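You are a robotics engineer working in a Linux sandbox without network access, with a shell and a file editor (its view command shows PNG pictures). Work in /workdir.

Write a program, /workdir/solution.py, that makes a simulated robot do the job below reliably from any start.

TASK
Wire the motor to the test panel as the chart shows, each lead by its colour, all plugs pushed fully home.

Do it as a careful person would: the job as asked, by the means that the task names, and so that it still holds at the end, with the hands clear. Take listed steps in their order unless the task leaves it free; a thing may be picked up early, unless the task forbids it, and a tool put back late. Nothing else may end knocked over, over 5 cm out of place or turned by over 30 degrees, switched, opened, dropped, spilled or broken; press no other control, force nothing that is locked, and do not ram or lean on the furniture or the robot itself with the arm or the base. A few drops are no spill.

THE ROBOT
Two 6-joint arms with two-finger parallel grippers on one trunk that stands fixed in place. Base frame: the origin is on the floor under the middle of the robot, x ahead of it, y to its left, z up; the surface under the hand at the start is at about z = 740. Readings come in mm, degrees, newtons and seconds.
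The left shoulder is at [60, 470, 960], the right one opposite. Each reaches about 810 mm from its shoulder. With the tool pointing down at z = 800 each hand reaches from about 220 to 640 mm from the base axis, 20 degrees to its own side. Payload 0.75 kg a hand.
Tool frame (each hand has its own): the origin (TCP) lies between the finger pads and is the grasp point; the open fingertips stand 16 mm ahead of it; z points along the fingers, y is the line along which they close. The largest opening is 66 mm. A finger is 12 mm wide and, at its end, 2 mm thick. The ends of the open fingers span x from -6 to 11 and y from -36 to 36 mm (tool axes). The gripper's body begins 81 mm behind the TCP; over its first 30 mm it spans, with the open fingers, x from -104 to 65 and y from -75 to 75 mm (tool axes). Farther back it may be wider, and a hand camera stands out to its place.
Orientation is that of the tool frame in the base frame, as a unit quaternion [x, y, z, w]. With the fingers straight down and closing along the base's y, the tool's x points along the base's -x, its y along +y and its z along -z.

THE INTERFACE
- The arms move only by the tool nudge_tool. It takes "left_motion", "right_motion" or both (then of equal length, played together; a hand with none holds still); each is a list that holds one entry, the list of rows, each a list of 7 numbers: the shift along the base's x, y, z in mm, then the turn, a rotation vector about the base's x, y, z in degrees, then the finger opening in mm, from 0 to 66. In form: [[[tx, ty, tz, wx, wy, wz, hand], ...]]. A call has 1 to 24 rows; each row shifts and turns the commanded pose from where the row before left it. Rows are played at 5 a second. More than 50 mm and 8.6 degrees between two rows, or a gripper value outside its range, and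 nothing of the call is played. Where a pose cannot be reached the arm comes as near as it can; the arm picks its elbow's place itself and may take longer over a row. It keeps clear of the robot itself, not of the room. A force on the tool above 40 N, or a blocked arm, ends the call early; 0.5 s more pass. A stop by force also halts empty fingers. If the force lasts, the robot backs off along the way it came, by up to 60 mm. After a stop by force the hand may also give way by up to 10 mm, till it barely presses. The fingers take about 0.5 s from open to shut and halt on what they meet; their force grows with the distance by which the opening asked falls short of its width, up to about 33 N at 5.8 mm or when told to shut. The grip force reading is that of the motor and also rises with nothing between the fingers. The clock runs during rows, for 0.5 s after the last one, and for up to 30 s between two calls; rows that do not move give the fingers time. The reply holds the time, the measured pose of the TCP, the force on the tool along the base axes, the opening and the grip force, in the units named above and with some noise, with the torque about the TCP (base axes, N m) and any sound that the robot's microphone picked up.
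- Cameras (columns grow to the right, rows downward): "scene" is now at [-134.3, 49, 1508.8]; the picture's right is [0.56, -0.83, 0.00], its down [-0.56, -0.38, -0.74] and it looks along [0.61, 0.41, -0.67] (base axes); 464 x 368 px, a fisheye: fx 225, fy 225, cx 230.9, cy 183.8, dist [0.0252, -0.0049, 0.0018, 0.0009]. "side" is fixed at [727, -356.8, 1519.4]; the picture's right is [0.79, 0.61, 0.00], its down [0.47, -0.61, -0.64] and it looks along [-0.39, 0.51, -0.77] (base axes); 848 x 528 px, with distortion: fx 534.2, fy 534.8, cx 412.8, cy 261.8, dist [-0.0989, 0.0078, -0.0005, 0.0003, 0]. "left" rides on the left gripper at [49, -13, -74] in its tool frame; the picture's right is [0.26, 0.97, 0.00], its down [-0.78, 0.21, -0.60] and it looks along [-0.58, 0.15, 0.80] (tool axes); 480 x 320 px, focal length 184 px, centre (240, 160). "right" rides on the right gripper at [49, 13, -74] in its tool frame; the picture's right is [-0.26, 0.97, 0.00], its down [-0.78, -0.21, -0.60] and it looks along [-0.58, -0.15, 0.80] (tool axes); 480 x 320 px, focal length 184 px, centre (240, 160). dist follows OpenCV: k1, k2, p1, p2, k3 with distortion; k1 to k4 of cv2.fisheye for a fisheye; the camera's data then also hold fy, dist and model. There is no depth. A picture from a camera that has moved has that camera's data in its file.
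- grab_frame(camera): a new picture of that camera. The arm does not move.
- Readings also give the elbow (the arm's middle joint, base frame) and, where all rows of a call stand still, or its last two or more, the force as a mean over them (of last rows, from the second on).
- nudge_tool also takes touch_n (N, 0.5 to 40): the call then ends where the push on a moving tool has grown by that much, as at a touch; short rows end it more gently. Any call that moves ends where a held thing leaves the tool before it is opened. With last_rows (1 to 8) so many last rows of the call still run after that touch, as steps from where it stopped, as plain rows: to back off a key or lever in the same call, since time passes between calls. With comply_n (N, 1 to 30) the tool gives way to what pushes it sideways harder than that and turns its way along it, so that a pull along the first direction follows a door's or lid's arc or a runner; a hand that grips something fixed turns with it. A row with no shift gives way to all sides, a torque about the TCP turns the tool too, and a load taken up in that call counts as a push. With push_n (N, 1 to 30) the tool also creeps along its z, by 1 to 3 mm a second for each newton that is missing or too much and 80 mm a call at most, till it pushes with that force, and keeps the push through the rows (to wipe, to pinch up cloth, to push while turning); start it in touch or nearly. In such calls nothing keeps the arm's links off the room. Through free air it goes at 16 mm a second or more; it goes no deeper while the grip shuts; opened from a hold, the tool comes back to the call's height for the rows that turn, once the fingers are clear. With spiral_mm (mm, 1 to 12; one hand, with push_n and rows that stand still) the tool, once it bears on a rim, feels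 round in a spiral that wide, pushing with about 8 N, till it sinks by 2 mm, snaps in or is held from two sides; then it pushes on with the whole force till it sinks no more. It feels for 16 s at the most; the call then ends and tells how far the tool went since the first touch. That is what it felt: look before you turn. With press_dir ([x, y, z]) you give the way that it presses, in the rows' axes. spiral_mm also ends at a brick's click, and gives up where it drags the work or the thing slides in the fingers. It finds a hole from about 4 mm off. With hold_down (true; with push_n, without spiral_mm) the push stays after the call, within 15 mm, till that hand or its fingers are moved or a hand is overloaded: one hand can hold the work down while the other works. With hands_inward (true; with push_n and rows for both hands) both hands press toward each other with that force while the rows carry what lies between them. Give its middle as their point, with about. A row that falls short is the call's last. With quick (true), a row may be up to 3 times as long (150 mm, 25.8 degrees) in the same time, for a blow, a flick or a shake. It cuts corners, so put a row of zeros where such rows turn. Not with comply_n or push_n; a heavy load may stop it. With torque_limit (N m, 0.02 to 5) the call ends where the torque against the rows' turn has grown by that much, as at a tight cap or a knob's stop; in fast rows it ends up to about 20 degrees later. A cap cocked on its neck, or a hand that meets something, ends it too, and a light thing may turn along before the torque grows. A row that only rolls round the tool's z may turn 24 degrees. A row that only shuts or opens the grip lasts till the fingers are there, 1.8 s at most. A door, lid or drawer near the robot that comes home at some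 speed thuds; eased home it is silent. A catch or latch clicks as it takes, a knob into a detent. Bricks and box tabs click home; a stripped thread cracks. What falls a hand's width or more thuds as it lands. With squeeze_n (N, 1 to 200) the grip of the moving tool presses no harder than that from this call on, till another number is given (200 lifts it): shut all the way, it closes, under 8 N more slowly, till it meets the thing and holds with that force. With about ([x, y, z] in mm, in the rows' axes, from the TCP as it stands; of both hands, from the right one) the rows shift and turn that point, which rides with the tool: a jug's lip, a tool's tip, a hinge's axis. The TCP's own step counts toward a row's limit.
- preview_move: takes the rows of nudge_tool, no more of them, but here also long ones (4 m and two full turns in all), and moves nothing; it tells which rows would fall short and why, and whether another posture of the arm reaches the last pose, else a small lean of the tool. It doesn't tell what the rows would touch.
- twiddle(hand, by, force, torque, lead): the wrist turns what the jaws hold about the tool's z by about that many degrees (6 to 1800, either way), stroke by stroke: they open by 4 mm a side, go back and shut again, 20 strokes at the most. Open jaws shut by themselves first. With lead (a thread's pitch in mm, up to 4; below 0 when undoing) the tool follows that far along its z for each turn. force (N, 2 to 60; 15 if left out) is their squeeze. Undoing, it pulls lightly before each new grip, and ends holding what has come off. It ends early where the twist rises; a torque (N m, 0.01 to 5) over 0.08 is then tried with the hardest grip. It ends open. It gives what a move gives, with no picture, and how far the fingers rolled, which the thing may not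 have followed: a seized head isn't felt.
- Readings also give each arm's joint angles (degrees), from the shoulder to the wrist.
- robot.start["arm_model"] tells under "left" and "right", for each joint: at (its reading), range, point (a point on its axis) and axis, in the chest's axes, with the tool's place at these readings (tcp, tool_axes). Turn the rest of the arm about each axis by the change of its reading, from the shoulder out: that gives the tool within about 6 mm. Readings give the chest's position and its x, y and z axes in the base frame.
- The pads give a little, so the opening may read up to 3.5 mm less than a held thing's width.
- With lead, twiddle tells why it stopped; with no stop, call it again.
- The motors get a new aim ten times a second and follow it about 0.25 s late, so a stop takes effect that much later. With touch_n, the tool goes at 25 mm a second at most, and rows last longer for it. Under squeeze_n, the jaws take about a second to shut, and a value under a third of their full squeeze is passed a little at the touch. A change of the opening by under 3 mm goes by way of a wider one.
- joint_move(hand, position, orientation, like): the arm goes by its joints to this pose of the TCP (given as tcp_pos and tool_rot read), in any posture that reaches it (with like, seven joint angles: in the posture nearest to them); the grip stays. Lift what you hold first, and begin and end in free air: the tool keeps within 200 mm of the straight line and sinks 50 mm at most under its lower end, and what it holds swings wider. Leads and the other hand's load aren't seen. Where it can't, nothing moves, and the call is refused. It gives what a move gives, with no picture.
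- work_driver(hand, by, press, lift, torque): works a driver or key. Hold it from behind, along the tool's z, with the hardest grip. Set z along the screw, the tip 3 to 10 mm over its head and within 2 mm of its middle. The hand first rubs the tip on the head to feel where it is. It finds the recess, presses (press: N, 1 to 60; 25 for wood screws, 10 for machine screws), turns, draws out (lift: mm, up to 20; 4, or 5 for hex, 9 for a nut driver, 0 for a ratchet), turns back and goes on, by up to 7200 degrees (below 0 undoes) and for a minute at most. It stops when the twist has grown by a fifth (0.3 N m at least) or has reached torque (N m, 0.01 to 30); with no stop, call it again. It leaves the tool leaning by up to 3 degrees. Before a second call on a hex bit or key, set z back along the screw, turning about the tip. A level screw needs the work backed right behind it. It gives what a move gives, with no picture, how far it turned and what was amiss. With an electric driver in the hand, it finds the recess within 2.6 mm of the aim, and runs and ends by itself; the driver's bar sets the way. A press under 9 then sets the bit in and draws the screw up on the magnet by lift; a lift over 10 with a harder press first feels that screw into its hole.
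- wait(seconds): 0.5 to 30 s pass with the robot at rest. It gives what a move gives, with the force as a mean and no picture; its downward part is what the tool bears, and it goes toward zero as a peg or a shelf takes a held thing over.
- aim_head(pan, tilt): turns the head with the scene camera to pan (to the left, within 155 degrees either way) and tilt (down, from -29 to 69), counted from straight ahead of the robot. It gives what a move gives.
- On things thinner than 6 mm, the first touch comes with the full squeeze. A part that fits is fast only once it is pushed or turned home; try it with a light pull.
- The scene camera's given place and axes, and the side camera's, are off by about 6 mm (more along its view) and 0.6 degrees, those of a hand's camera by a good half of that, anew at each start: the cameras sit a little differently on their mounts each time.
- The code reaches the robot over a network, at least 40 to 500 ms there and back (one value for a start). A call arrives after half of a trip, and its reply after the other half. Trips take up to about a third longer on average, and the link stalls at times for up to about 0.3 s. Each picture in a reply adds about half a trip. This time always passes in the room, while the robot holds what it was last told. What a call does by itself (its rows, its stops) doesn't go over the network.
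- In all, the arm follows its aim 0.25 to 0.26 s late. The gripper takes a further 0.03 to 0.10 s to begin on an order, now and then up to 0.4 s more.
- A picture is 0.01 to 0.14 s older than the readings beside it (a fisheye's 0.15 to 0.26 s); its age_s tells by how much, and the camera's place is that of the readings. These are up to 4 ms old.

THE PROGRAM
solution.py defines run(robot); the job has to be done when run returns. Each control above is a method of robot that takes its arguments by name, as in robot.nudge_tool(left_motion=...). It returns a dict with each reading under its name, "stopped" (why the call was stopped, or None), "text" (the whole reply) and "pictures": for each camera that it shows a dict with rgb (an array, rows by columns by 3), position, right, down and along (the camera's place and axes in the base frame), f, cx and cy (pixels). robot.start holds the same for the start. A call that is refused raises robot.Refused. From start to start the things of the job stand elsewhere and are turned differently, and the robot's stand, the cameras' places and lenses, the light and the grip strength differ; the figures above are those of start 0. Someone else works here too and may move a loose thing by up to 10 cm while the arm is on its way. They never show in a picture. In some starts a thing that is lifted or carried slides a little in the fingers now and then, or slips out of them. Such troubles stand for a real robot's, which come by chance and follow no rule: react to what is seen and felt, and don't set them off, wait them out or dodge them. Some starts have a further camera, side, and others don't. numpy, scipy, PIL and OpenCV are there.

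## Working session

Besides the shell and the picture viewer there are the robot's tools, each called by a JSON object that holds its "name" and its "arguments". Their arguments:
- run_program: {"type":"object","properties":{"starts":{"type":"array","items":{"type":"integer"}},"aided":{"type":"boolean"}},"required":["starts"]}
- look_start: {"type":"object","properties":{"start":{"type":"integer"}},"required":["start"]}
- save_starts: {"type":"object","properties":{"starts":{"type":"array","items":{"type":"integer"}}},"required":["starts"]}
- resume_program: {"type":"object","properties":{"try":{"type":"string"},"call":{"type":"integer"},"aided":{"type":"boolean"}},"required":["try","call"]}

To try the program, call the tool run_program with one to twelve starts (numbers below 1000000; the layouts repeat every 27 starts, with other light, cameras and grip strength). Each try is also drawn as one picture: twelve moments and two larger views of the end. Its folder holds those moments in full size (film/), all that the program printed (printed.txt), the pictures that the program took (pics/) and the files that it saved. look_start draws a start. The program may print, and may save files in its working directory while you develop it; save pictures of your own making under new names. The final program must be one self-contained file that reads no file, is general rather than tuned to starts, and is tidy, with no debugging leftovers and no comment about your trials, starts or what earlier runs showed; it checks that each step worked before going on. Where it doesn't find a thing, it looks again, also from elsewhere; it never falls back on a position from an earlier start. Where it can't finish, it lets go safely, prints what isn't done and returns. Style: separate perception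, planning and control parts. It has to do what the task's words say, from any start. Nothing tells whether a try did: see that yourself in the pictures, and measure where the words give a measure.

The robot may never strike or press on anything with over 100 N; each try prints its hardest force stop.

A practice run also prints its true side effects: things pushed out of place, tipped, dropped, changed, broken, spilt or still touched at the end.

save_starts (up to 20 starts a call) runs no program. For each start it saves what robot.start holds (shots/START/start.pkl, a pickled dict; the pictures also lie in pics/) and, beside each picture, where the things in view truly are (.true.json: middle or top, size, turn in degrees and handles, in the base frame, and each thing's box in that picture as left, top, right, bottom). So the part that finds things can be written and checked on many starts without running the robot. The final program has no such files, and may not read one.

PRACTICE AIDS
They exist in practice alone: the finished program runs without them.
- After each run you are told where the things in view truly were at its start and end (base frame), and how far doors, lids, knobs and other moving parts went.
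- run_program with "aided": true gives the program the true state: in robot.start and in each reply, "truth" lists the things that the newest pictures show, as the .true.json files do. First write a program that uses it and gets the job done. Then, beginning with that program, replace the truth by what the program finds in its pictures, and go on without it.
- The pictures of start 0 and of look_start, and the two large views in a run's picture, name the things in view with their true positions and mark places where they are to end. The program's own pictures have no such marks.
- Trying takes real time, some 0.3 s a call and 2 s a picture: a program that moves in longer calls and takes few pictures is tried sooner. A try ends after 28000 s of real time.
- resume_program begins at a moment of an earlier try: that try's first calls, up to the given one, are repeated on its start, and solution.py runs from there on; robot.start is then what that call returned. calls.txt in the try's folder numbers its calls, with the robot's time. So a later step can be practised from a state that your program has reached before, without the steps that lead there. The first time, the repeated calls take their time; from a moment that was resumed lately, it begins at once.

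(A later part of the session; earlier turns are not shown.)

```bash
cd /workdir && cat src/50_task.py
```

```text
# ======================================================================================
# Control: the job
# ======================================================================================

CLEARLY_SEEN, DIMLY_SEEN = 0.42, 0.25        # scores of a plug in a close view
SEARCH = np.array([(0, 0), (0, 0), (2, 0), (-2, 0), (0, 2), (0, -2), (4, 0), (-4, 0)], float)      # where a pin tries for its hole


class Wiring:
    """Looks, picks, plugs in and checks, with one hand over the bench at a time."""

    def __init__(self, robot):
        self.robot, self.bench, self.calibration = robot, Bench(), Calibration()
        self.arms = {hand: Arm(robot, hand, self.calibration.errors[hand]) for hand in SIDE}
        self.mats = {}
        self.motor_lost = False   # it was not where it was thought to be
        self.arm = None           # the one that is over the bench
        self.last_view = None

    # ---- moving and looking

    def use(self, hand):
        if self.arm is not self.arms[hand]:
            self.park()
            self.arm = self.arms[hand]

    def park(self):
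        if self.arm:
            self.go(PARKED[self.arm.hand])
            self.arm = None

    def go(self, goal, opening=None, lowest=CRUISE_Z, step=45.0):
        arm = self.arm
        route = plan_route(self.bench, arm.hand, arm.command, goal, max(opening or 0, arm.width), lowest)
        return arm.travel(route, step, opening=opening)

    def view(self, thing=None):
        """A picture of the working hand, placed by a unit in it if one is named."""
        view = self.last_view = self.arm.picture()
        view.place(self.arm.errors)
        fit = thing and self.calibration.observe(view, thing, self.bench.free_sockets)
        if fit and thing is self.bench.motor:
            self.motor_lost = fit.absent
        self.bench.read_colours(view, self.mats[view.hand])
        if fit: note('   fit', thing.name, fit.good, '%.0f/%d' % (fit.support, fit.in_view), self.arm.pose.step_to(view.tool), np.array(list(fit.rings.values())))  # dev
        return view

    def reckoned(self, point):
        """Where the arm reckons a point to be that its last view showed."""
        return self.arm.pose.to_world(self.last_view.tool.to_local(point))

    def look_at(self, target, eye, hand=None):
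        """A view of a place from about target + eye, by the given hand if that can get there."""
        plans = {name: plan_look(self.bench, name, arm.command, target, np.array(eye, float)) for name, arm in self.arms.items()}
        hand = min(plans, key=lambda name: plans[name][0] - 3 * (name == hand))
        if plans[hand][1] is None:
            return None
        self.use(hand)
        self.go(plans[hand][1], opening=66, lowest=890)
        view = self.view(self.bench.nearest_unit(target))
        self.bench.note_leads(view)
        return view

    # ---- the panel and the motor

    def find_units(self, things):
        """Finds units with the head's camera, the hands out of its way."""
        self.park()
        for pan, tilt in ((3, 52), (-18, 46), (22, 46)):
            self.robot.aim_head(pan=pan, tilt=tilt)
            view = View(self.robot.grab_frame(camera="scene")["pictures"]["scene"])
            for thing in list(things):
                score, pose = search_unit(view, thing)
                note('scene', thing.name, score, pose and pose.at)  # dev
                if score > 0.58:
                    if not thing.pose or np.abs(thing.pose.step_to(pose) / [22, 22, 1, 1, 1, 6]).max() > 1:
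                        thing.pose = pose
                        self.calibration.doubt(thing, 10, 2)
                    things = [other for other in things if other is not thing]
            if not things:
                return True
        return False

    def find_motor_again(self):
        """If the motor was missed, it may have been moved."""
        motor = self.bench.motor
        if self.motor_lost:
            note('REFIND', 'motor')  # dev
            self.find_units([motor])
            self.look_at(motor.pose.at, (-120, 0, 220))

    def calibrate(self, hand):
        """Shows a hand's camera the units from several sides, to learn its mount and the arm's errors."""
        bench, side, views = self.bench, SIDE[hand], []
        self.use(hand)
        outer, inner = (bench.socket(name) for name in (("AMMETER IN", "SUPPLY NEUTRAL") if side > 0 else ("FIELD OUT", "LAMP OUT")))
        for target, eye, heading in ((outer - [90, 0, 0], (-30, 0, 270), 190), (outer + [10, 0, 0], (-150, 0, 170), 150),
                                     (outer + [30, -30 * side, 0], (-190, 0, 140), 185), (inner - [60, 0, 0], (-50, 0, 250), 240),
                                     (inner - [90, -40 * side, 0], (-30, -50 * side, 270), 100)):
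            headings = [side * (heading + aside) for aside in (0, 25, -25, 50)]
            tool = plan_look(bench, hand, PARKED[hand].turned(about_z(side * (heading - 180)), PARKED[hand].at),
                             target, np.array(eye, float), headings)[1]
            if tool and self.go(tool, opening=66, lowest=890):
                views.append(self.arm.picture())
        self.arm.errors.fitted_mount = fit_mount(hand, views)
        for view, thing in itertools.product(views, bench.units[::int(side)]):
            fit = self.calibration.observe(view, thing, bench.free_sockets)
            if fit: note('   cal', thing.name, fit.good, '%.0f/%d' % (fit.support, fit.in_view), self.arm.errors.values)  # dev
        self.mats[hand] = mat_colour(views, bench.panel)
        return views

    def survey(self):
        for hand, arm in self.arms.items():
            arm.travel([arm.command.shifted(UP * max(0, 980 - arm.command.at[2])), PARKED[hand]], opening=66)
        if not self.find_units(self.bench.units):
            return False
        views = self.calibrate("right") + self.calibrate("left")
        for view in views:
            view.place(self.calibration.errors[view.hand])
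            self.bench.read_colours(view, self.mats[view.hand])
            self.bench.note_leads(view)
        for colour in CHART:
            self.bench.loose[colour] = distinct([plug for view in views for plug in rough_plugs([view], colour, self.bench, True)], 28)[:2]
            tell(colour, self.bench.loose[colour])  # dev
        for view in views: show(view, sum(self.bench.loose.values(), []), 'survey')  # dev
        return True

    # ---- finding a plug

    def places_to_look(self, colour, sockets):
        """Where a loose plug of a colour should be, then all along the bench."""
        bench = self.bench
        anchors = [bench.socket(name) - [60, 0, DECK_HEIGHT] for name in CHART[colour] if name in bench.seated]
        if bench.loose[colour]:
            last = np.mean([plug.middle for plug in bench.loose[colour]], axis=0)
            for anchor in anchors:
                span = 60 + 0.55 * np.linalg.norm(np.subtract(*map(bench.socket, CHART[colour])))
                last = anchor + unit(last - anchor) * min(np.linalg.norm(last - anchor), span)
            yield last
        yield from anchors
        rows = bench.panel.pose.to_world(grid([-170, -30], np.arange(-480, 330, 160), [-DECK_HEIGHT]))
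        yield from sorted(rows, key=lambda place: abs(place[1] - bench.socket(sockets[0])[1]))

    def locate(self, colour, sockets):
        """The loose plugs of a colour as they lie now, and the views that show them."""
        bench = self.bench
        wanted = sum(name not in bench.seated for name in CHART[colour])
        expected = choose_plug(bench, bench.loose[colour], sockets)[1]
        hand = expected and expected.style.hand
        for place in self.places_to_look(colour, sockets):
            view = self.look_at(place, (-70, 0, 270), hand)
            plugs = find_plugs([view], colour, bench)[:wanted] if view else []
            if view: tell(colour, plugs); show(view, plugs, 'look')  # dev
            if plugs:
                views, hand = [view], view.hand
                if len(plugs) < wanted or any(plug.score < 0.52 or abs(plug.axis[2]) > 0.01 for plug in plugs):
                    views += filter(None, [self.look_at(plugs[0].middle, (-40, 110 * SIDE[hand], 220), hand)])
                    plugs = find_plugs(views, colour, bench)[:wanted]
                    tell(colour, plugs); show(views[-1], plugs, 'look2')  # dev
                if plugs:
                    bench.loose[colour] = plugs
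                    return plugs, views
            hand = self.arm and self.arm.hand
        return [], []

    # ---- picking up and putting down

    def see_again(self, colour, plug, views):
        """Adds a view to those of a plug and finds it anew; where they disagree, the new view counts alone."""
        views[:] = views[-2:] + [self.view(self.bench.nearest_unit(plug.middle))]
        plugs = [refine_plug(views, colour, plug, self.bench)]
        if plugs[0].score < 0.48:
            del views[:-1]
            plugs = find_plugs(views, colour, self.bench)
        plug = min(plugs, key=lambda other: np.linalg.norm(other.middle - plug.middle), default=None)
        tell(colour, [plug] if plug else []); show(views[-1], plugs, 'again%d' % len(views))  # dev
        return plug

    def reach_for(self, grasp, socket, views, failed):
        """Brings the open fingers close to a plug, which is found anew on the way.

        Gives the grasp as the arm reckons it, or None.
        """
        self.use(grasp.style.hand)
        arm, standoff = self.arm, 70
        if not self.go(grasp.tool.shifted(-grasp.onward * standoff + UP * 20), opening=44, lowest=880):
            return None
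        for _ in range(5):
            aim = grasp.tool.shifted(-grasp.onward * standoff)
            arm.arrive(aim, grasp.onward, opening=44 if standoff > 30 else 28)
            plug = self.see_again(COLOUR_OF[socket], grasp.plug, views)
            renewed = plug and plan_grasp(self.bench, plug, socket, [arm.hand], failed, grasp.tool)[1]
            if not renewed:
                return None
            grasp, change = renewed, grasp.tool.step_to(renewed.tool)
            moved, twist = np.linalg.norm(change[:3]), np.linalg.norm(change[3:])
            note('   pick', tuple(grasp.style[1:]), grasp.depth, 'moved %.1f twist %.1f' % (moved, twist))  # dev
            if standoff < 30 and moved < 7 and twist < 9:
                grasp.plug = Plug(self.reckoned(plug.middle) + plug.axis * BODY_MIDDLE, plug.axis)
                return grasp
            standoff = 24
            if moved > 25 or twist > 30:
                standoff = 70
                arm.shift(UP * 30)
                self.go(grasp.tool.shifted(-grasp.onward * standoff + UP * 20), lowest=830)
        return None

    def shut_on(self, grasp):
        """Shuts the fingers on the plug that they have reached for; gives how it should then sit in them."""
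        arm, plug = self.arm, grasp.plug

        def ahead():
            return (plug.middle - arm.pose.to_world(grasp.hold.middle)) @ grasp.onward
        arm.opening = grasp.style.opening
        arm.trim(grasp.hold.middle, plug.middle - grasp.onward * 20, grasp.onward, 1.5)
        touched = arm.feel_along(grasp.onward, ahead(), 7 if grasp.grounded else 1)
        if touched and grasp.grounded and grasp.style.roll:        # the lower finger lets the hand sink as it closes in
            arm.shift(grasp.onward, opening=2 * grasp.style.radius + 2.5)
        short = ahead() if touched and grasp.grounded and abs(ahead()) < 5 else 0
        note('   down', plug.middle - arm.pose.to_world(grasp.hold.middle), 'F', arm.force)  # dev
        if touched:
            arm.relax()
        if not arm.grip(0):
            arm.grip(0)
        held = plug.placed(arm.pose.shifted(grasp.onward * short).inverse())
        axis = unit(held.axis * [1, 0, 1])
        note('   shut', arm.width, 'F', arm.force, 'middle', held.middle)  # dev
        return Plug(held.middle * [1, 0, 1] + axis * BODY_MIDDLE, axis)

    def pick(self, grasp):
        """Takes and lifts the plug that the fingers have reached for; gives how it should sit in them, or None."""
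        arm, hold = self.arm, self.shut_on(grasp)
        if not arm.holds(grasp.style.part):
            arm.grip(grasp.style.opening)
        arm.shift(-grasp.onward * 38, step=10)
        if arm.holds(grasp.style.part):
            return hold
        arm.shift(UP * 30, opening=30)
        return None

    def see_hold(self, colour, hold, thing=None):
        """How a held plug sits now, from a view that may also be placed by a unit."""
        view = self.view(thing)
        seen = max((fit_hold(view, colour, hold, doubt) for doubt in (0.7, 3.0)),
                   key=lambda found: found.score - 0.005 * np.linalg.norm(found.tip - hold.tip))
        tell_hold(self, view, colour, hold, seen, thing)  # dev
        return seen

    def put_down(self, hold, socket):
        """Lays the held plug on the table, where it can be taken for its socket."""
        arm = self.arm
        tool = arm.width > 1 and plan_put_down(self.bench, arm.hand, arm.pose, hold, socket)
        note('put down', tool and (hold.placed(tool).middle, heading_of(hold.placed(tool).axis)))  # dev
        if tool and self.go(tool.shifted(UP * 40), lowest=790, step=30):
            arm.arrive(tool.shifted(UP * 16), -UP)
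            low = min(hold.placed(arm.pose).middle[2] - BODY_RADIUS, hand_points(arm.pose, 12)[0][:, 2].min())
            arm.feel_along(-UP, low - TABLE_Z, 1)
        self.bench.loose[COLOUR_OF[socket]] = [hold.placed(arm.pose)]
        arm.grip(26)
        arm.shift(UP * 50)

    # ---- plugging in

    def carry(self, hold, socket, by=(0, 0, 0)):
        """Brings a held plug upright well over its socket, or to a place off it in the unit's axes; true if it got there."""
        arm, bench = self.arm, self.bench
        heading = plan_insertion(bench, arm.hand, hold, socket, arm.pose)[1]
        note('insert', socket, heading)  # dev
        if heading is None:
            return False
        tool = upright_pose(hold, bench.socket(socket) + UP * 30 + bench.unit_of(socket).pose.axes @ by, heading)
        return (strain(bench, arm.hand, tool, 12) < np.inf and self.go(tool.shifted(UP * 15), lowest=tool.at[2] + 15, step=30)
                and arm.arrive(tool, -UP))

    def line_up(self, hold, socket):
        """Brings a held plug by sight close over its socket: (how it sits now, the insertion or None)."""
        arm, bench, thing = self.arm, self.bench, self.bench.unit_of(socket)
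        mouth = bench.socket(socket)
        for tilt in (4, 7, 7, 9):
            heading = plan_insertion(bench, arm.hand, hold, socket, arm.pose)[1]
            if heading is None or not arm.holds():
                break
            arm.arrive(upright_pose(hold, mouth + UP * HOVER, heading), -UP)
            hold = self.see_hold(COLOUR_OF[socket], hold, thing)
            if hold.score < DIMLY_SEEN or not arm.holds() or thing is bench.motor and self.motor_lost:
                break
            mouth = self.reckoned(bench.socket(socket))
            insertion = Insertion(arm, hold, mouth, heading)
            note('   miss', insertion.offset, 'tilt %.1f' % angle_between(hold.placed(arm.pose).axis, -UP))  # dev
            if np.linalg.norm(insertion.offset - UP * HOVER) < 6 and angle_between(hold.placed(arm.pose).axis, -UP) < tilt:
                return hold, insertion
        return hold, None

    def let_go(self):
        self.arm.grip(22)
        self.arm.shift(-self.arm.command.axes[:, 2] * 55, step=14)

    def see_standing(self, socket, view=None):
        """The plug that should stand in a socket, as a view shows it."""
        view = view or self.view(self.bench.unit_of(socket))
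        plug = fit_standing(view, COLOUR_OF[socket], self.bench.socket(socket))
        note('   standing', socket, 'rise %.1f' % (plug.tip - self.bench.home(socket).tip)[2], 'tilt %.0f sc %.2f' % (angle_between(plug.axis, -UP), plug.score), true_near(self.bench.socket(socket))); show(view, [plug], 'stand ' + socket)  # dev
        return plug

    def insert(self, hold, socket):
        """Carries a held plug to its socket and pushes it home, or else lays it down again."""
        arm, sidesteps = self.arm, [(-45, 70, 10), (-45, -70, 10)]
        hold = self.see_hold(COLOUR_OF[socket], hold) if arm.holds() else hold
        for aside in SEARCH if hold.score > CLEARLY_SEEN and self.carry(hold, socket) else ():
            hold, insertion = self.line_up(hold, socket)
            if not insertion:
                break
            if not insertion.enter(aside):
                note('RIM', socket)  # dev
                insertion.withdraw()
            elif insertion.drive_home() or not (arm.holds() and insertion.withdraw()):
                self.let_go()
                note('PUSHED', arm.hand, COLOUR_OF[socket], socket, insertion.snapped)  # dev
                if insertion.snapped: self.see_standing(socket)  # dev
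                if insertion.snapped or self.see_standing(socket).score > DIMLY_SEEN:
                    self.bench.seated.add(socket)
                return
            else:
                # Its own lead may have got under it; a swing to one side draws that off the socket.
                note('JAM', socket)  # dev
                hold = insertion.hold
                if not sidesteps:
                    break
                self.carry(hold, socket, sidesteps.pop())
                if not self.carry(hold, socket):
                    break
        self.put_down(hold, socket)

    def connect(self, sockets):
        """Gets a loose plug of their colour into one of the sockets."""
        colour, failed = COLOUR_OF[sockets[0]], []
        for _ in range(7):
            self.find_motor_again()
            plugs, views = self.locate(colour, sockets)
            socket, planned = choose_plug(self.bench, plugs, sockets, failed)
            if not planned:
                note('NO GRASP' if plugs else 'NOT FOUND', colour)  # dev
                return
            note('PICK', colour, socket, tuple(planned.style), planned.depth, planned.plug.middle)  # dev
            grasp = self.reach_for(planned, socket, views, failed)
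            hold = grasp and self.pick(grasp)
            if not hold:
                failed.append((grasp or planned).style)
                note('MISSED', colour)  # dev
                continue
            self.bench.loose[colour], failed = [plug for plug in plugs if plug is not planned.plug], []
            self.insert(hold, socket)
            if socket in self.bench.seated:
                note('HOME', colour, socket)  # dev
                return
            note('FAILED', colour, socket)  # dev
            if _L.clock > LIMIT: break  # dev

    # ---- checking

    def unlatched(self):
        """How many plugs in the sockets were not heard to snap home, or were heard to pop out again."""
        sounds = [sound for arm in self.arms.values() for sound in arm.sounds]
        return len(self.bench.seated) - sounds.count("snap") + sounds.count("pop")

    def press_home(self, socket):
        """Takes the plug that should stand in a socket and pushes it on; if none is felt there, the socket is free."""
        bench, hold = self.bench, make_hold(50)
        note('PRESS', socket)  # dev
        bench.seated.remove(socket)
        (_, heading), hand = min(((plan_insertion(bench, hand, hold, socket), hand) for hand in SIDE), key=lambda plan: plan[0][0])
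        bench.seated.add(socket)
        if heading is None:
            return
        tool = upright_pose(hold, bench.home(socket).tip, heading)
        tool = tool.shifted(-50 * tool.axes[:, 2])
        self.use(hand)
        if self.go(tool, opening=26) and self.arm.arrive(tool, -UP):
            depth = (bench.socket(socket) - self.see_standing(socket).tip)[2]
            insertion = Insertion(self.arm, hold, self.reckoned(bench.socket(socket)), heading)
            if insertion.regrip(np.clip(depth, 11, PIN_LENGTH - 2)):
                insertion.seat()
            else:
                bench.seated.remove(socket)
            self.let_go()

    def inspect(self):
        """Looks at every socket, and presses on the plugs that seem proud or missing, the most doubtful first."""
        bench, doubts = self.bench, {}
        for thing in bench.units:
            names = list(thing.sockets)
            for pair in zip(names[::2], names[1::2]):
                middle = np.mean([bench.socket(name) for name in pair], axis=0)
                view = self.look_at(middle + UP * 5, thing.pose.axes @ [-125, 0, 115], self.arm and self.arm.hand)
                for name in bench.seated.intersection(pair if view else ()):
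                    plug = self.see_standing(name, view)
                    doubts[name] = (plug.tip - bench.home(name).tip)[2] + 40 * max(0, CLEARLY_SEEN - plug.score)
        for name in sorted(doubts, key=doubts.get, reverse=True):
            if self.unlatched() > 0 or doubts[name] > 5:
                self.press_home(name)

    def wire(self):
        """Does the job; gives what is left undone."""
        if not self.survey():
            return ["the panel or the motor was not found"]
        for _ in range(3):
            for sockets in WIRING_ORDER:
                free = [name for name in sockets if name not in self.bench.seated]
                if _L.clock > LIMIT: break  # dev
                if free:
                    self.connect(free)
            self.inspect()
            if _L.clock > LIMIT: break  # dev
            if not self.bench.free_sockets:
                break
        self.park()
        return ([f"no {COLOUR_OF[name]} plug is in {name}" for name in self.bench.free_sockets]
                + ["a plug may not be fully home"] * (self.unlatched() > 0))


def run(robot):
    undone = Wiring(robot).wire()
    print("Not done: " + "; ".join(undone) + "." if undone else "All ten plugs are home.")
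```

```bash
cd /workdir && cat src/30_planning.py src/28_bench.py
```

```text
# ======================================================================================
# Planning
# ======================================================================================

ROBOT_SLAB = (-400, -700, 770), (180, 700, 837)
CHART_ROOM = (140, -600, -45), (400, 300, 235)          # in the panel's frame
FINGER_TIP = np.array([(8.4, 0, 16), (8.4, 2, 16), (-1.3, 0, 16), (-1.3, 2, 16)])
FINGER_HULL = np.array([(12, 10, -2), (-8, 10, -2), (16.6, 20, -25), (-16, 20, -25), (16.6, 4, -25), (-16, 4, -25),
                        (27.5, 27, -46), (27.5, 5, -46), (-26, 27, -52), (-26, 7, -52), (0, 27, -45),
                        (20, 27, -70), (-24, 27, -70)])
HAND_HULL = np.concatenate([grid([-28, 0, 28], np.linspace(-75, 75, 9), [-81, -108]),
                            grid([48], [-36, -12, 12, 36], [-72]), grid([65], [-36, -12, 12, 36], [-85, -110]),
                            *(grid([x], [-21, 0, 21], [z]) for x, z in ((-55, -88), (-80, -90), (-104, -96), (-114, -117))),
                            grid([-35, 35], [-35, 35], [-140, -175])])
CRUISE_Z = 925.0
HOVER = 11.0                  # of a pin over its socket, while they are lined up

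# Where a plug can be taken: how near to its tip the fingertips come there, and its radius.  It is taken by
# the pin or the neck only to draw it out of a corner.
PARTS = {"body": (28.0, BODY_RADIUS), "pin": (3.0, PIN_RADIUS), "neck": (51.0, 2.5)}
GAPS = {(6, 6): 0.0, (3, 3): 0.8, (6, 1): 1.2, (1, 6): 1.2}        # between a plug and the open fingers, and their costs
PARKED = {hand: Pose(np.array([330.0, 520.0 * side, 1000.0]), leaning(180, 0)) for hand, side in SIDE.items()}

# In this order no lead that is plugged in at both ends passes over an empty socket.
WIRING_ORDER = [CHART["red"], CHART["red"], CHART["green"], CHART["green"], ("ROTOR OUT",), ("LAMP OUT",), ("FIELD IN",),
                ("LAMP IN",), ("SUPPLY NEUTRAL",), ("AMMETER OUT",)]


def room_round(bench, points):
    """How far points are from the nearest hard thing other than the table."""
    distances = [box_distance(points, ROBOT_SLAB), box_distance(bench.panel.pose.to_local(points), CHART_ROOM)]
    for thing in bench.units:
        local = thing.pose.to_local(points)
        distances += [box_distance(local, box) for box in (thing.deck, *thing.parts)]
    distances += [box_distance(points - bench.socket(name), ((-7, -7, 0), (7, 7, 42))) for name in bench.seated]
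    return np.min(distances, axis=0)


def hand_points(tool, opening):
    """Points on the fingertips, the rest of the fingers, and the gripper's body."""
    tips, fingers = (np.concatenate([on_finger(part, side, opening) for side in (1, -1)]) for part in (FINGER_TIP, FINGER_HULL))
    return [tool.to_world(part) for part in (tips, fingers, HAND_HULL)]


def clearance(bench, hand, tool, opening):
    """The room left round the hand beyond its margins; only the fingertips may touch the table."""
    parts = hand_points(tool, opening) + [KINEMATICS[hand].forearm(tool)]
    points, margins = np.concatenate(parts), np.repeat([0.0, 0.5, 6.0, 42.0], [len(part) for part in parts])
    over_table = points[:, 2] - TABLE_Z + np.where(margins > 2, 0, 12)
    return (np.minimum(room_round(bench, points), over_table) - margins).min()


def snagging(bench, points):
    """How deep points reach into the room where the leads arch over the seated plugs."""
    return max([0.0] + [-box_distance(points - bench.socket(name), ((-40, -32, 0), (25, 32, 95))).min() for name in bench.seated])


def strain(bench, hand, tool, opening):
    """What a pose costs for being near a joint's limit or near things; infinite where it can't be taken."""
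    leeway = KINEMATICS[hand].leeway(tool)
    room = clearance(bench, hand, tool, opening) if leeway > 4 else -1
    if room < 0:
        return np.inf
    return (max(0, 14 - leeway) / 6 + max(0, 5 - room) / 4
            + snagging(bench, np.concatenate(hand_points(tool, opening))) / 25)


def wrist_travel(hand, start, goal):
    return np.abs(KINEMATICS[hand].joints(goal) - KINEMATICS[hand].joints(start))[3:].max()


def cheapest(options, extra):
    """Of (cost, option) pairs the one that costs least once extra(option), which is never negative, is added."""
    best = np.inf, None
    for cost, option in sorted(options, key=lambda pair: pair[0]):
        if cost >= best[0]:
            break
        total = cost + extra(option)
        if total < best[0]:
            best = total, option
    return best


def plan_route(bench, hand, start, goal, opening, lowest=CRUISE_Z):
    """Poses to pass on the way to a goal: up, across at a height where the way is clear, and down."""
    kinematics = KINEMATICS[hand]

    def route(height, back):
        ends = [end.shifted(UP * max(0, height - end.at[2]) - [back, 0, 0]) for end in (start, goal)]
        for index, end in enumerate(ends):
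            inward = unit((kinematics.shoulder - end.at) * [1, 1, 0])
            while kinematics.joints(ends[index])[2] < 28:
                ends[index] = ends[index].shifted(inward * 5)
        return ends + [goal]

    def trouble(option):
        poses = kinematics.path(*route(*option)[:2], step=25)
        room = min(clearance(bench, hand, pose, opening) for pose in poses)
        points = np.concatenate([part for pose in poses[:-1] or poses for part in hand_points(pose, opening)])
        return 5 * max(0, 12 - room) + snagging(bench, points - UP * 15) / 8

    options = [(rise / 50 + back / 30, (lowest + rise, back)) for rise in (0, 40, 80, 130) for back in (0, 70)]
    return route(*cheapest(options, trouble)[1])


def plan_look(bench, hand, start, target, eye, headings=range(0, 360, 30)):
    """A pose whose camera, from about target + eye, sees the target just over the fingertips: (cost, pose)."""
    mount, inward = nominal_mount(hand), unit((KINEMATICS[hand].shoulder - target) * [1, 1, 0])
    ray, options = mount.axes @ unit(np.array([0.0, -0.36, 1.0])), []
    for heading, nearer in itertools.product(headings, (0, 70, 140)):
        place, upright = eye + inward * nearer, leaning(heading, 18)
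        axes = swing(upright @ ray, unit(-place)) @ upright
        tool = Pose(target + place - axes @ mount.at, axes)
        options.append((nearer / 50 + wrist_travel(hand, start, tool) / 150, tool))
    return cheapest(options, lambda tool: strain(bench, hand, tool, 66))


class Style(NamedTuple):
    """The fingers slant towards the pin, roll about the plug, and may come askew, turning it as they shut."""
    hand: str
    part: str = "body"
    slant: float = 50
    roll: float = 0
    skew: float = 0
    gaps: tuple = (6, 6)

    @property
    def radius(self):
        return PARTS[self.part][1]

    @property
    def opening(self):
        return 2 * self.radius + sum(self.gaps)

    @property
    def span(self):
        """The opening that there must be room for; on its way to a thin part, a finger may slide down a wall."""
        return self.opening - 5 * (self.part != "body")


@dataclass
class Grasp:
    style: Style
    plug: Plug
    tool: Pose
    hold: Plug                # the plug in tool axes
    depth: float              # of the fingertips beyond the plug's axis
    onward: np.ndarray        # the way the hand comes in
    grounded: bool            # whether the fingertips then stand on what the plug lies on


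def make_hold(slant, depth=BODY_RADIUS, part="body"):
    """A plug at slant degrees to the fingers, whose tips reach depth beyond its axis."""
    axis = about_y(slant)[:, 2]
    through = -about_y(slant)[:, 0]
    return Plug(axis * ((FINGER_TIP @ axis).max() + PARTS[part][0]) + through * ((FINGER_TIP @ through).max() - depth), axis)


def slant_of(hold):
    return np.degrees(np.arctan2(hold.axis[0], hold.axis[2]))


def make_grasp(bench, plug, style):
    """The deepest grasp of that style that the fingertips have room for, or None."""
    closing = turn(plug.axis * style.roll) @ plug.right
    over = np.cross(closing, plug.axis)
    axes = turn(over * style.skew) @ np.array([over, closing, plug.axis]).T @ about_y(-style.slant)
    for depth in np.arange(7.0, 1.4, -0.5):
        hold = make_hold(style.slant, depth, style.part)
        hold.tip[1] = (style.gaps[1] - style.gaps[0]) / 2
        tool = Pose(plug.middle - axes @ hold.middle, axes)
        tips = np.concatenate([hand_points(tool, opening)[0] for opening in (2 * style.radius - 2, style.span)])
        height = tips[:8, 2].min() - bench.ground(plug.middle)
        if height > 0.45 and room_round(bench, tips).min() > 0.3:
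            onward = unit(-UP + axes[:, 1] * axes[2, 1] * style.radius / BODY_RADIUS + axes[:, 2] * abs(plug.axis[2]) * 1.5)
            return Grasp(style, plug, tool, hold, depth, onward, height < 2.2)
    return None


def grasp_strain(bench, grasp):
    """What a grasp costs for being shallow or awkward; infinite where it can't be made."""
    cost = 0.0 if grasp else np.inf
    for back in (0, 25, 65):
        if cost == np.inf:
            return cost
        cost = max(cost, strain(bench, grasp.style.hand, grasp.tool.shifted(-grasp.onward * back), grasp.style.span))
    return cost + max(0, 3.5 - grasp.depth) * grasp.style.radius / 2


def grasp_styles(bench, hand, plug, socket):
    """The ways to take a plug, as (cost, style); those after which it has to be laid down and taken anew cost most."""
    lying = plug.middle[2] - bench.ground(plug.middle) < BODY_RADIUS + 5
    rolls = (0, 12, -12, 22, -22, 30, -30) if lying else range(-90, 91, 15)
    holds = {("body", slant): 8 + abs(slant - 80) / 40 for slant in (34, 42, 50, 56, 62, 75, 90, 105, 120, 140)}
    for (part, slant), cost in holds.items():
        if slant < 65:
            holds[part, slant] = min(cost, abs(slant - 50) / 7 + plan_insertion(bench, hand, make_hold(slant), socket)[0])
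    holds |= {("pin", 90): 10, ("pin", 115): 10.5, ("neck", 90): 11, ("neck", 60): 11}
    walled = -2 * min(0, *room_round(bench, plug.middle + np.outer([10, -10], plug.right)))
    for (part, slant), roll, skew, gaps in itertools.product(holds, rolls, (0, 12, -12, 24, -24), GAPS):
        style = Style(hand, part, slant, roll, skew, gaps)
        cost = holds[part, slant] + (roll / (16 if lying else 70)) ** 2 * style.radius / BODY_RADIUS + GAPS[gaps]
        if part == "body":
            crowded = sum(max(0, BODY_RADIUS + gap + 3 - room) for gap, room in zip(gaps, plug.room))
            yield cost + (skew / 18) ** 2 + crowded / 2 + walled, style
        elif not skew:
            yield cost, style


def plan_grasp(bench, plug, socket, hands=tuple(SIDE), failed=(), like=None):
    """The best grasp of a plug that is bound for a socket: (cost, grasp).

    It is unlike the styles that have failed, and close to the pose like if one is given.
    """
    options = [(cost + sum(2.5 * (style.part == old.part) + 2 * (style[:-1] == old[:-1]) for old in failed), style)
               for hand in hands for cost, style in grasp_styles(bench, hand, plug, socket)]

    def extra(style):
        grasp = make_grasp(bench, plug, style)
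        return grasp_strain(bench, grasp) + (np.linalg.norm(turn_between(like.axes, grasp.tool.axes)) / 8 if grasp and like else 0)

    cost, style = cheapest(options, extra)
    return cost, style and make_grasp(bench, plug, style)


def choose_plug(bench, plugs, sockets, failed=()):
    """Which socket to fill, and by which grasp of which plug; the lead's other plug should be dragged little."""
    best = np.inf, (None, None)
    for plug, socket in itertools.product(plugs, sockets):
        cost, grasp = plan_grasp(bench, plug, socket, failed=failed)
        cost = cost / 3 + 6 * plug.buried + 15 * max(0, 0.52 - plug.score)
        for other in plugs:
            if other is not plug:
                cost += np.linalg.norm((other.at(110.0) - bench.socket(socket))[:2]) / 50
                cost += max(0, 70 - room_round(bench, other.middle)) / 15
        if cost < best[0]:
            best = cost, (socket, grasp)
    return best[1]


def upright_pose(hold, tip, heading):
    """The tool that stands a held plug on its tip, with the camera's side towards heading."""
    axes = leaning(heading, -slant_of(hold))
    axes = swing(axes @ hold.axis, -UP) @ axes
    return Pose(tip - axes @ hold.tip, axes)


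def plan_insertion(bench, hand, hold, socket, start=None):
    """The heading from which a hand best puts a held plug into a socket: (cost, heading)."""
    square, tip = heading_of(-bench.unit_of(socket).pose.axes[:, 0]), bench.home(socket).tip

    def extra(heading):
        tool = upright_pose(hold, tip, heading)
        cost = max(strain(bench, hand, tool, 22), strain(bench, hand, tool.shifted(UP * 45), 12))
        if start is not None:
            cost += angle_between(start.axes[:, 1], tool.axes[:, 1]) / 60
        return cost + max(0, 25 - KINEMATICS[hand].joints(tool)[4]) / 12

    return cheapest([((aside / 50) ** 2, square + aside) for aside in range(-70, 71, 10)], extra)


def plan_put_down(bench, hand, start, hold, socket):
    """The pose that lays a held plug on a clear part of the table, from where it can go into its socket."""
    held, goal, front = hold.placed(start), bench.socket(socket), bench.panel.pose.at[0]
    anchors = [bench.socket(name) for name in CHART[COLOUR_OF[socket]] if name in bench.seated]
    inserters = [other for other in SIDE if plan_insertion(bench, other, make_hold(50), socket)[1] is not None]

    def place_cost(middle):
        cost = np.linalg.norm((middle - held.middle)[:2]) / 120 + np.linalg.norm((middle - goal)[:2]) / 250
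        for anchor in anchors:
            slack = max(125, *(np.linalg.norm((place - anchor)[:2]) + 15 for place in (held.middle, goal)))
            cost += max(0, np.linalg.norm((middle - anchor)[:2]) - slack) / 8
        return cost + max(0, 70 - room_round(bench, middle)) / 20

    places = grid(np.arange(max(265, front - 240), front - 50, 20), np.arange(-440, 560, 25), [TABLE_Z + BODY_RADIUS])
    options = []
    for middle in sorted(places, key=place_cost)[:120]:
        cost = place_cost(middle) + 25 * bench.clutter(middle, 26)
        options += [(cost + abs(twist) / 80, (middle, heading_of(held.axis) + twist)) for twist in range(-160, 161, 20)]

    def laid(option):
        axis = about_z(option[1])[:, 0]
        axes = leaning(option[1], np.clip(90 - slant_of(hold), -45, 45))
        tool = Pose(option[0] - axes @ hold.middle, axes)
        sunk = TABLE_Z - np.concatenate(hand_points(tool, 12)[:2])[:, 2].min()
        return Plug(option[0] + axis * BODY_MIDDLE, axis), tool.shifted(UP * max(0, sunk))

    def extra(option):
        plug, tool = laid(option)
        cost = strain(bench, hand, tool, 26)
        if cost == np.inf or room_round(bench, plug.tip) < 15:
            return np.inf
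        return cost + min((np.mean([min(6, grasp_strain(bench, make_grasp(bench, plug, Style(other, skew=skew))))
                                    for skew in (-15, 0, 15)]) for other in inserters), default=0)

    option = cheapest(options, extra)[1]
    return option and laid(option)[1]


# ======================================================================================
# Perception: what is known of the bench
# ======================================================================================

class Bench:
    """The two units, the plugs that sit in them, and where the loose plugs were last seen."""

    def __init__(self):
        self.panel, self.motor = make_panel(), make_motor()
        self.units = [self.panel, self.motor]
        self.seated = set()                               # the sockets that have their plugs
        self.loose = {colour: [] for colour in CHART}
        self.cells = grid(np.arange(190, 700, 4), np.arange(-560, 620, 4), [TABLE_Z + 3])
        self.covered = np.zeros(len(self.cells))          # how much of a lead each cell of the table last showed

    def unit_of(self, name):
        return self.panel if name in self.panel.sockets else self.motor

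    def nearest_unit(self, point):
        return min(self.units, key=lambda thing: box_distance(thing.pose.to_local(point), thing.deck))

    def socket(self, name):
        return self.unit_of(name).socket(name)

    def home(self, name):
        """A plug pushed fully into a socket."""
        return Plug(self.socket(name) - UP * PIN_LENGTH, -UP)

    @property
    def free_sockets(self):
        return [name for thing in self.units for name in thing.sockets if name not in self.seated]

    def within(self, points):
        """Whether points are over the part of the bench where a lead can be."""
        local = self.panel.pose.to_local(points)
        return (points[..., 0] > 150) & (local[..., 0] < 135) & (np.abs(local[..., 1] + 110) < 520)

    def ground(self, points):
        """The height of the table or deck under points."""
        height = np.full(points.shape[:-1], TABLE_Z)
        for thing in self.units:
            height[box_distance(thing.pose.to_local(points) * [1, 1, 0], thing.deck) <= 0] = DECK_Z
        return height

    def implausibility(self, tips, axes):
        """A cost for plugs that sink into the bench, and a small one for those that touch nothing."""
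        backs, radii = np.array([0, PIN_LENGTH, BODY_END]), np.array([PIN_RADIUS, BODY_RADIUS, BODY_RADIUS])
        points = tips[:, None] - axes[:, None] * backs[:, None]
        gap = (points[..., 2] - self.ground(points) - radii * np.sqrt(1.001 - axes[:, 2:] ** 2)).min(axis=1)
        return 0.03 * np.maximum(-gap - 2, 0) + 0.004 * np.clip(gap - 3, 0, 10)

    def read_colours(self, view, mat):
        """Gives a view its colours, and as its maps the same with blanks where a known thing has a lead's colour."""
        view.colours = colour_maps(view, mat)
        view.maps = {name: image.copy() for name, image in view.colours.items()} | {"edges": edge_map(view)}
        known = [(self.panel.pose.to_world(corners(PANEL_LABEL)), ("yellow", "brass")),
                 (self.motor.pose.to_world(corners(self.motor.parts[1])), ("red", "brass", "black")),
                 (self.panel.pose.to_world(corners(self.panel.parts[0])), ("black",))]
        known += [(round_edge(self.socket(name), 7.5, 8).points, ("black",)) for name in self.free_sockets]
        known += [(self.socket(name) + corners(((-6, -6, 0), (6, 6, 36))), (COLOUR_OF[name],)) for name in self.seated]
        for thing in self.units:
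            box, eye = corners(thing.deck), thing.pose.to_local(view.camera.at)
            for axis, end in itertools.product((0, 1), (0, 1)):
                if (eye[axis] > thing.deck[end][axis]) == end:
                    known.append((thing.pose.to_world(box[box[:, axis] == thing.deck[end][axis]]), ("black",)))
        for points, names in known:
            covered = view.cover(points)
            for name in names:
                view.maps[name][covered] = np.nan

    def note_leads(self, view):
        leads = np.fmax.reduce([view.maps[colour] for colour in CHART])
        seen = sample(leads, view.project(self.cells))
        steep = unit(self.cells - view.camera.at)[:, 2] < -0.7
        self.covered = np.where(np.isfinite(seen) & steep, seen, self.covered)

    def clutter(self, point, radius):
        """The share of the table round a point that leads were last seen to cover."""
        near = np.abs(self.cells[:, :2] - point[:2]).max(axis=1) < radius
        return self.covered[near].mean() if near.any() else 1.0
```

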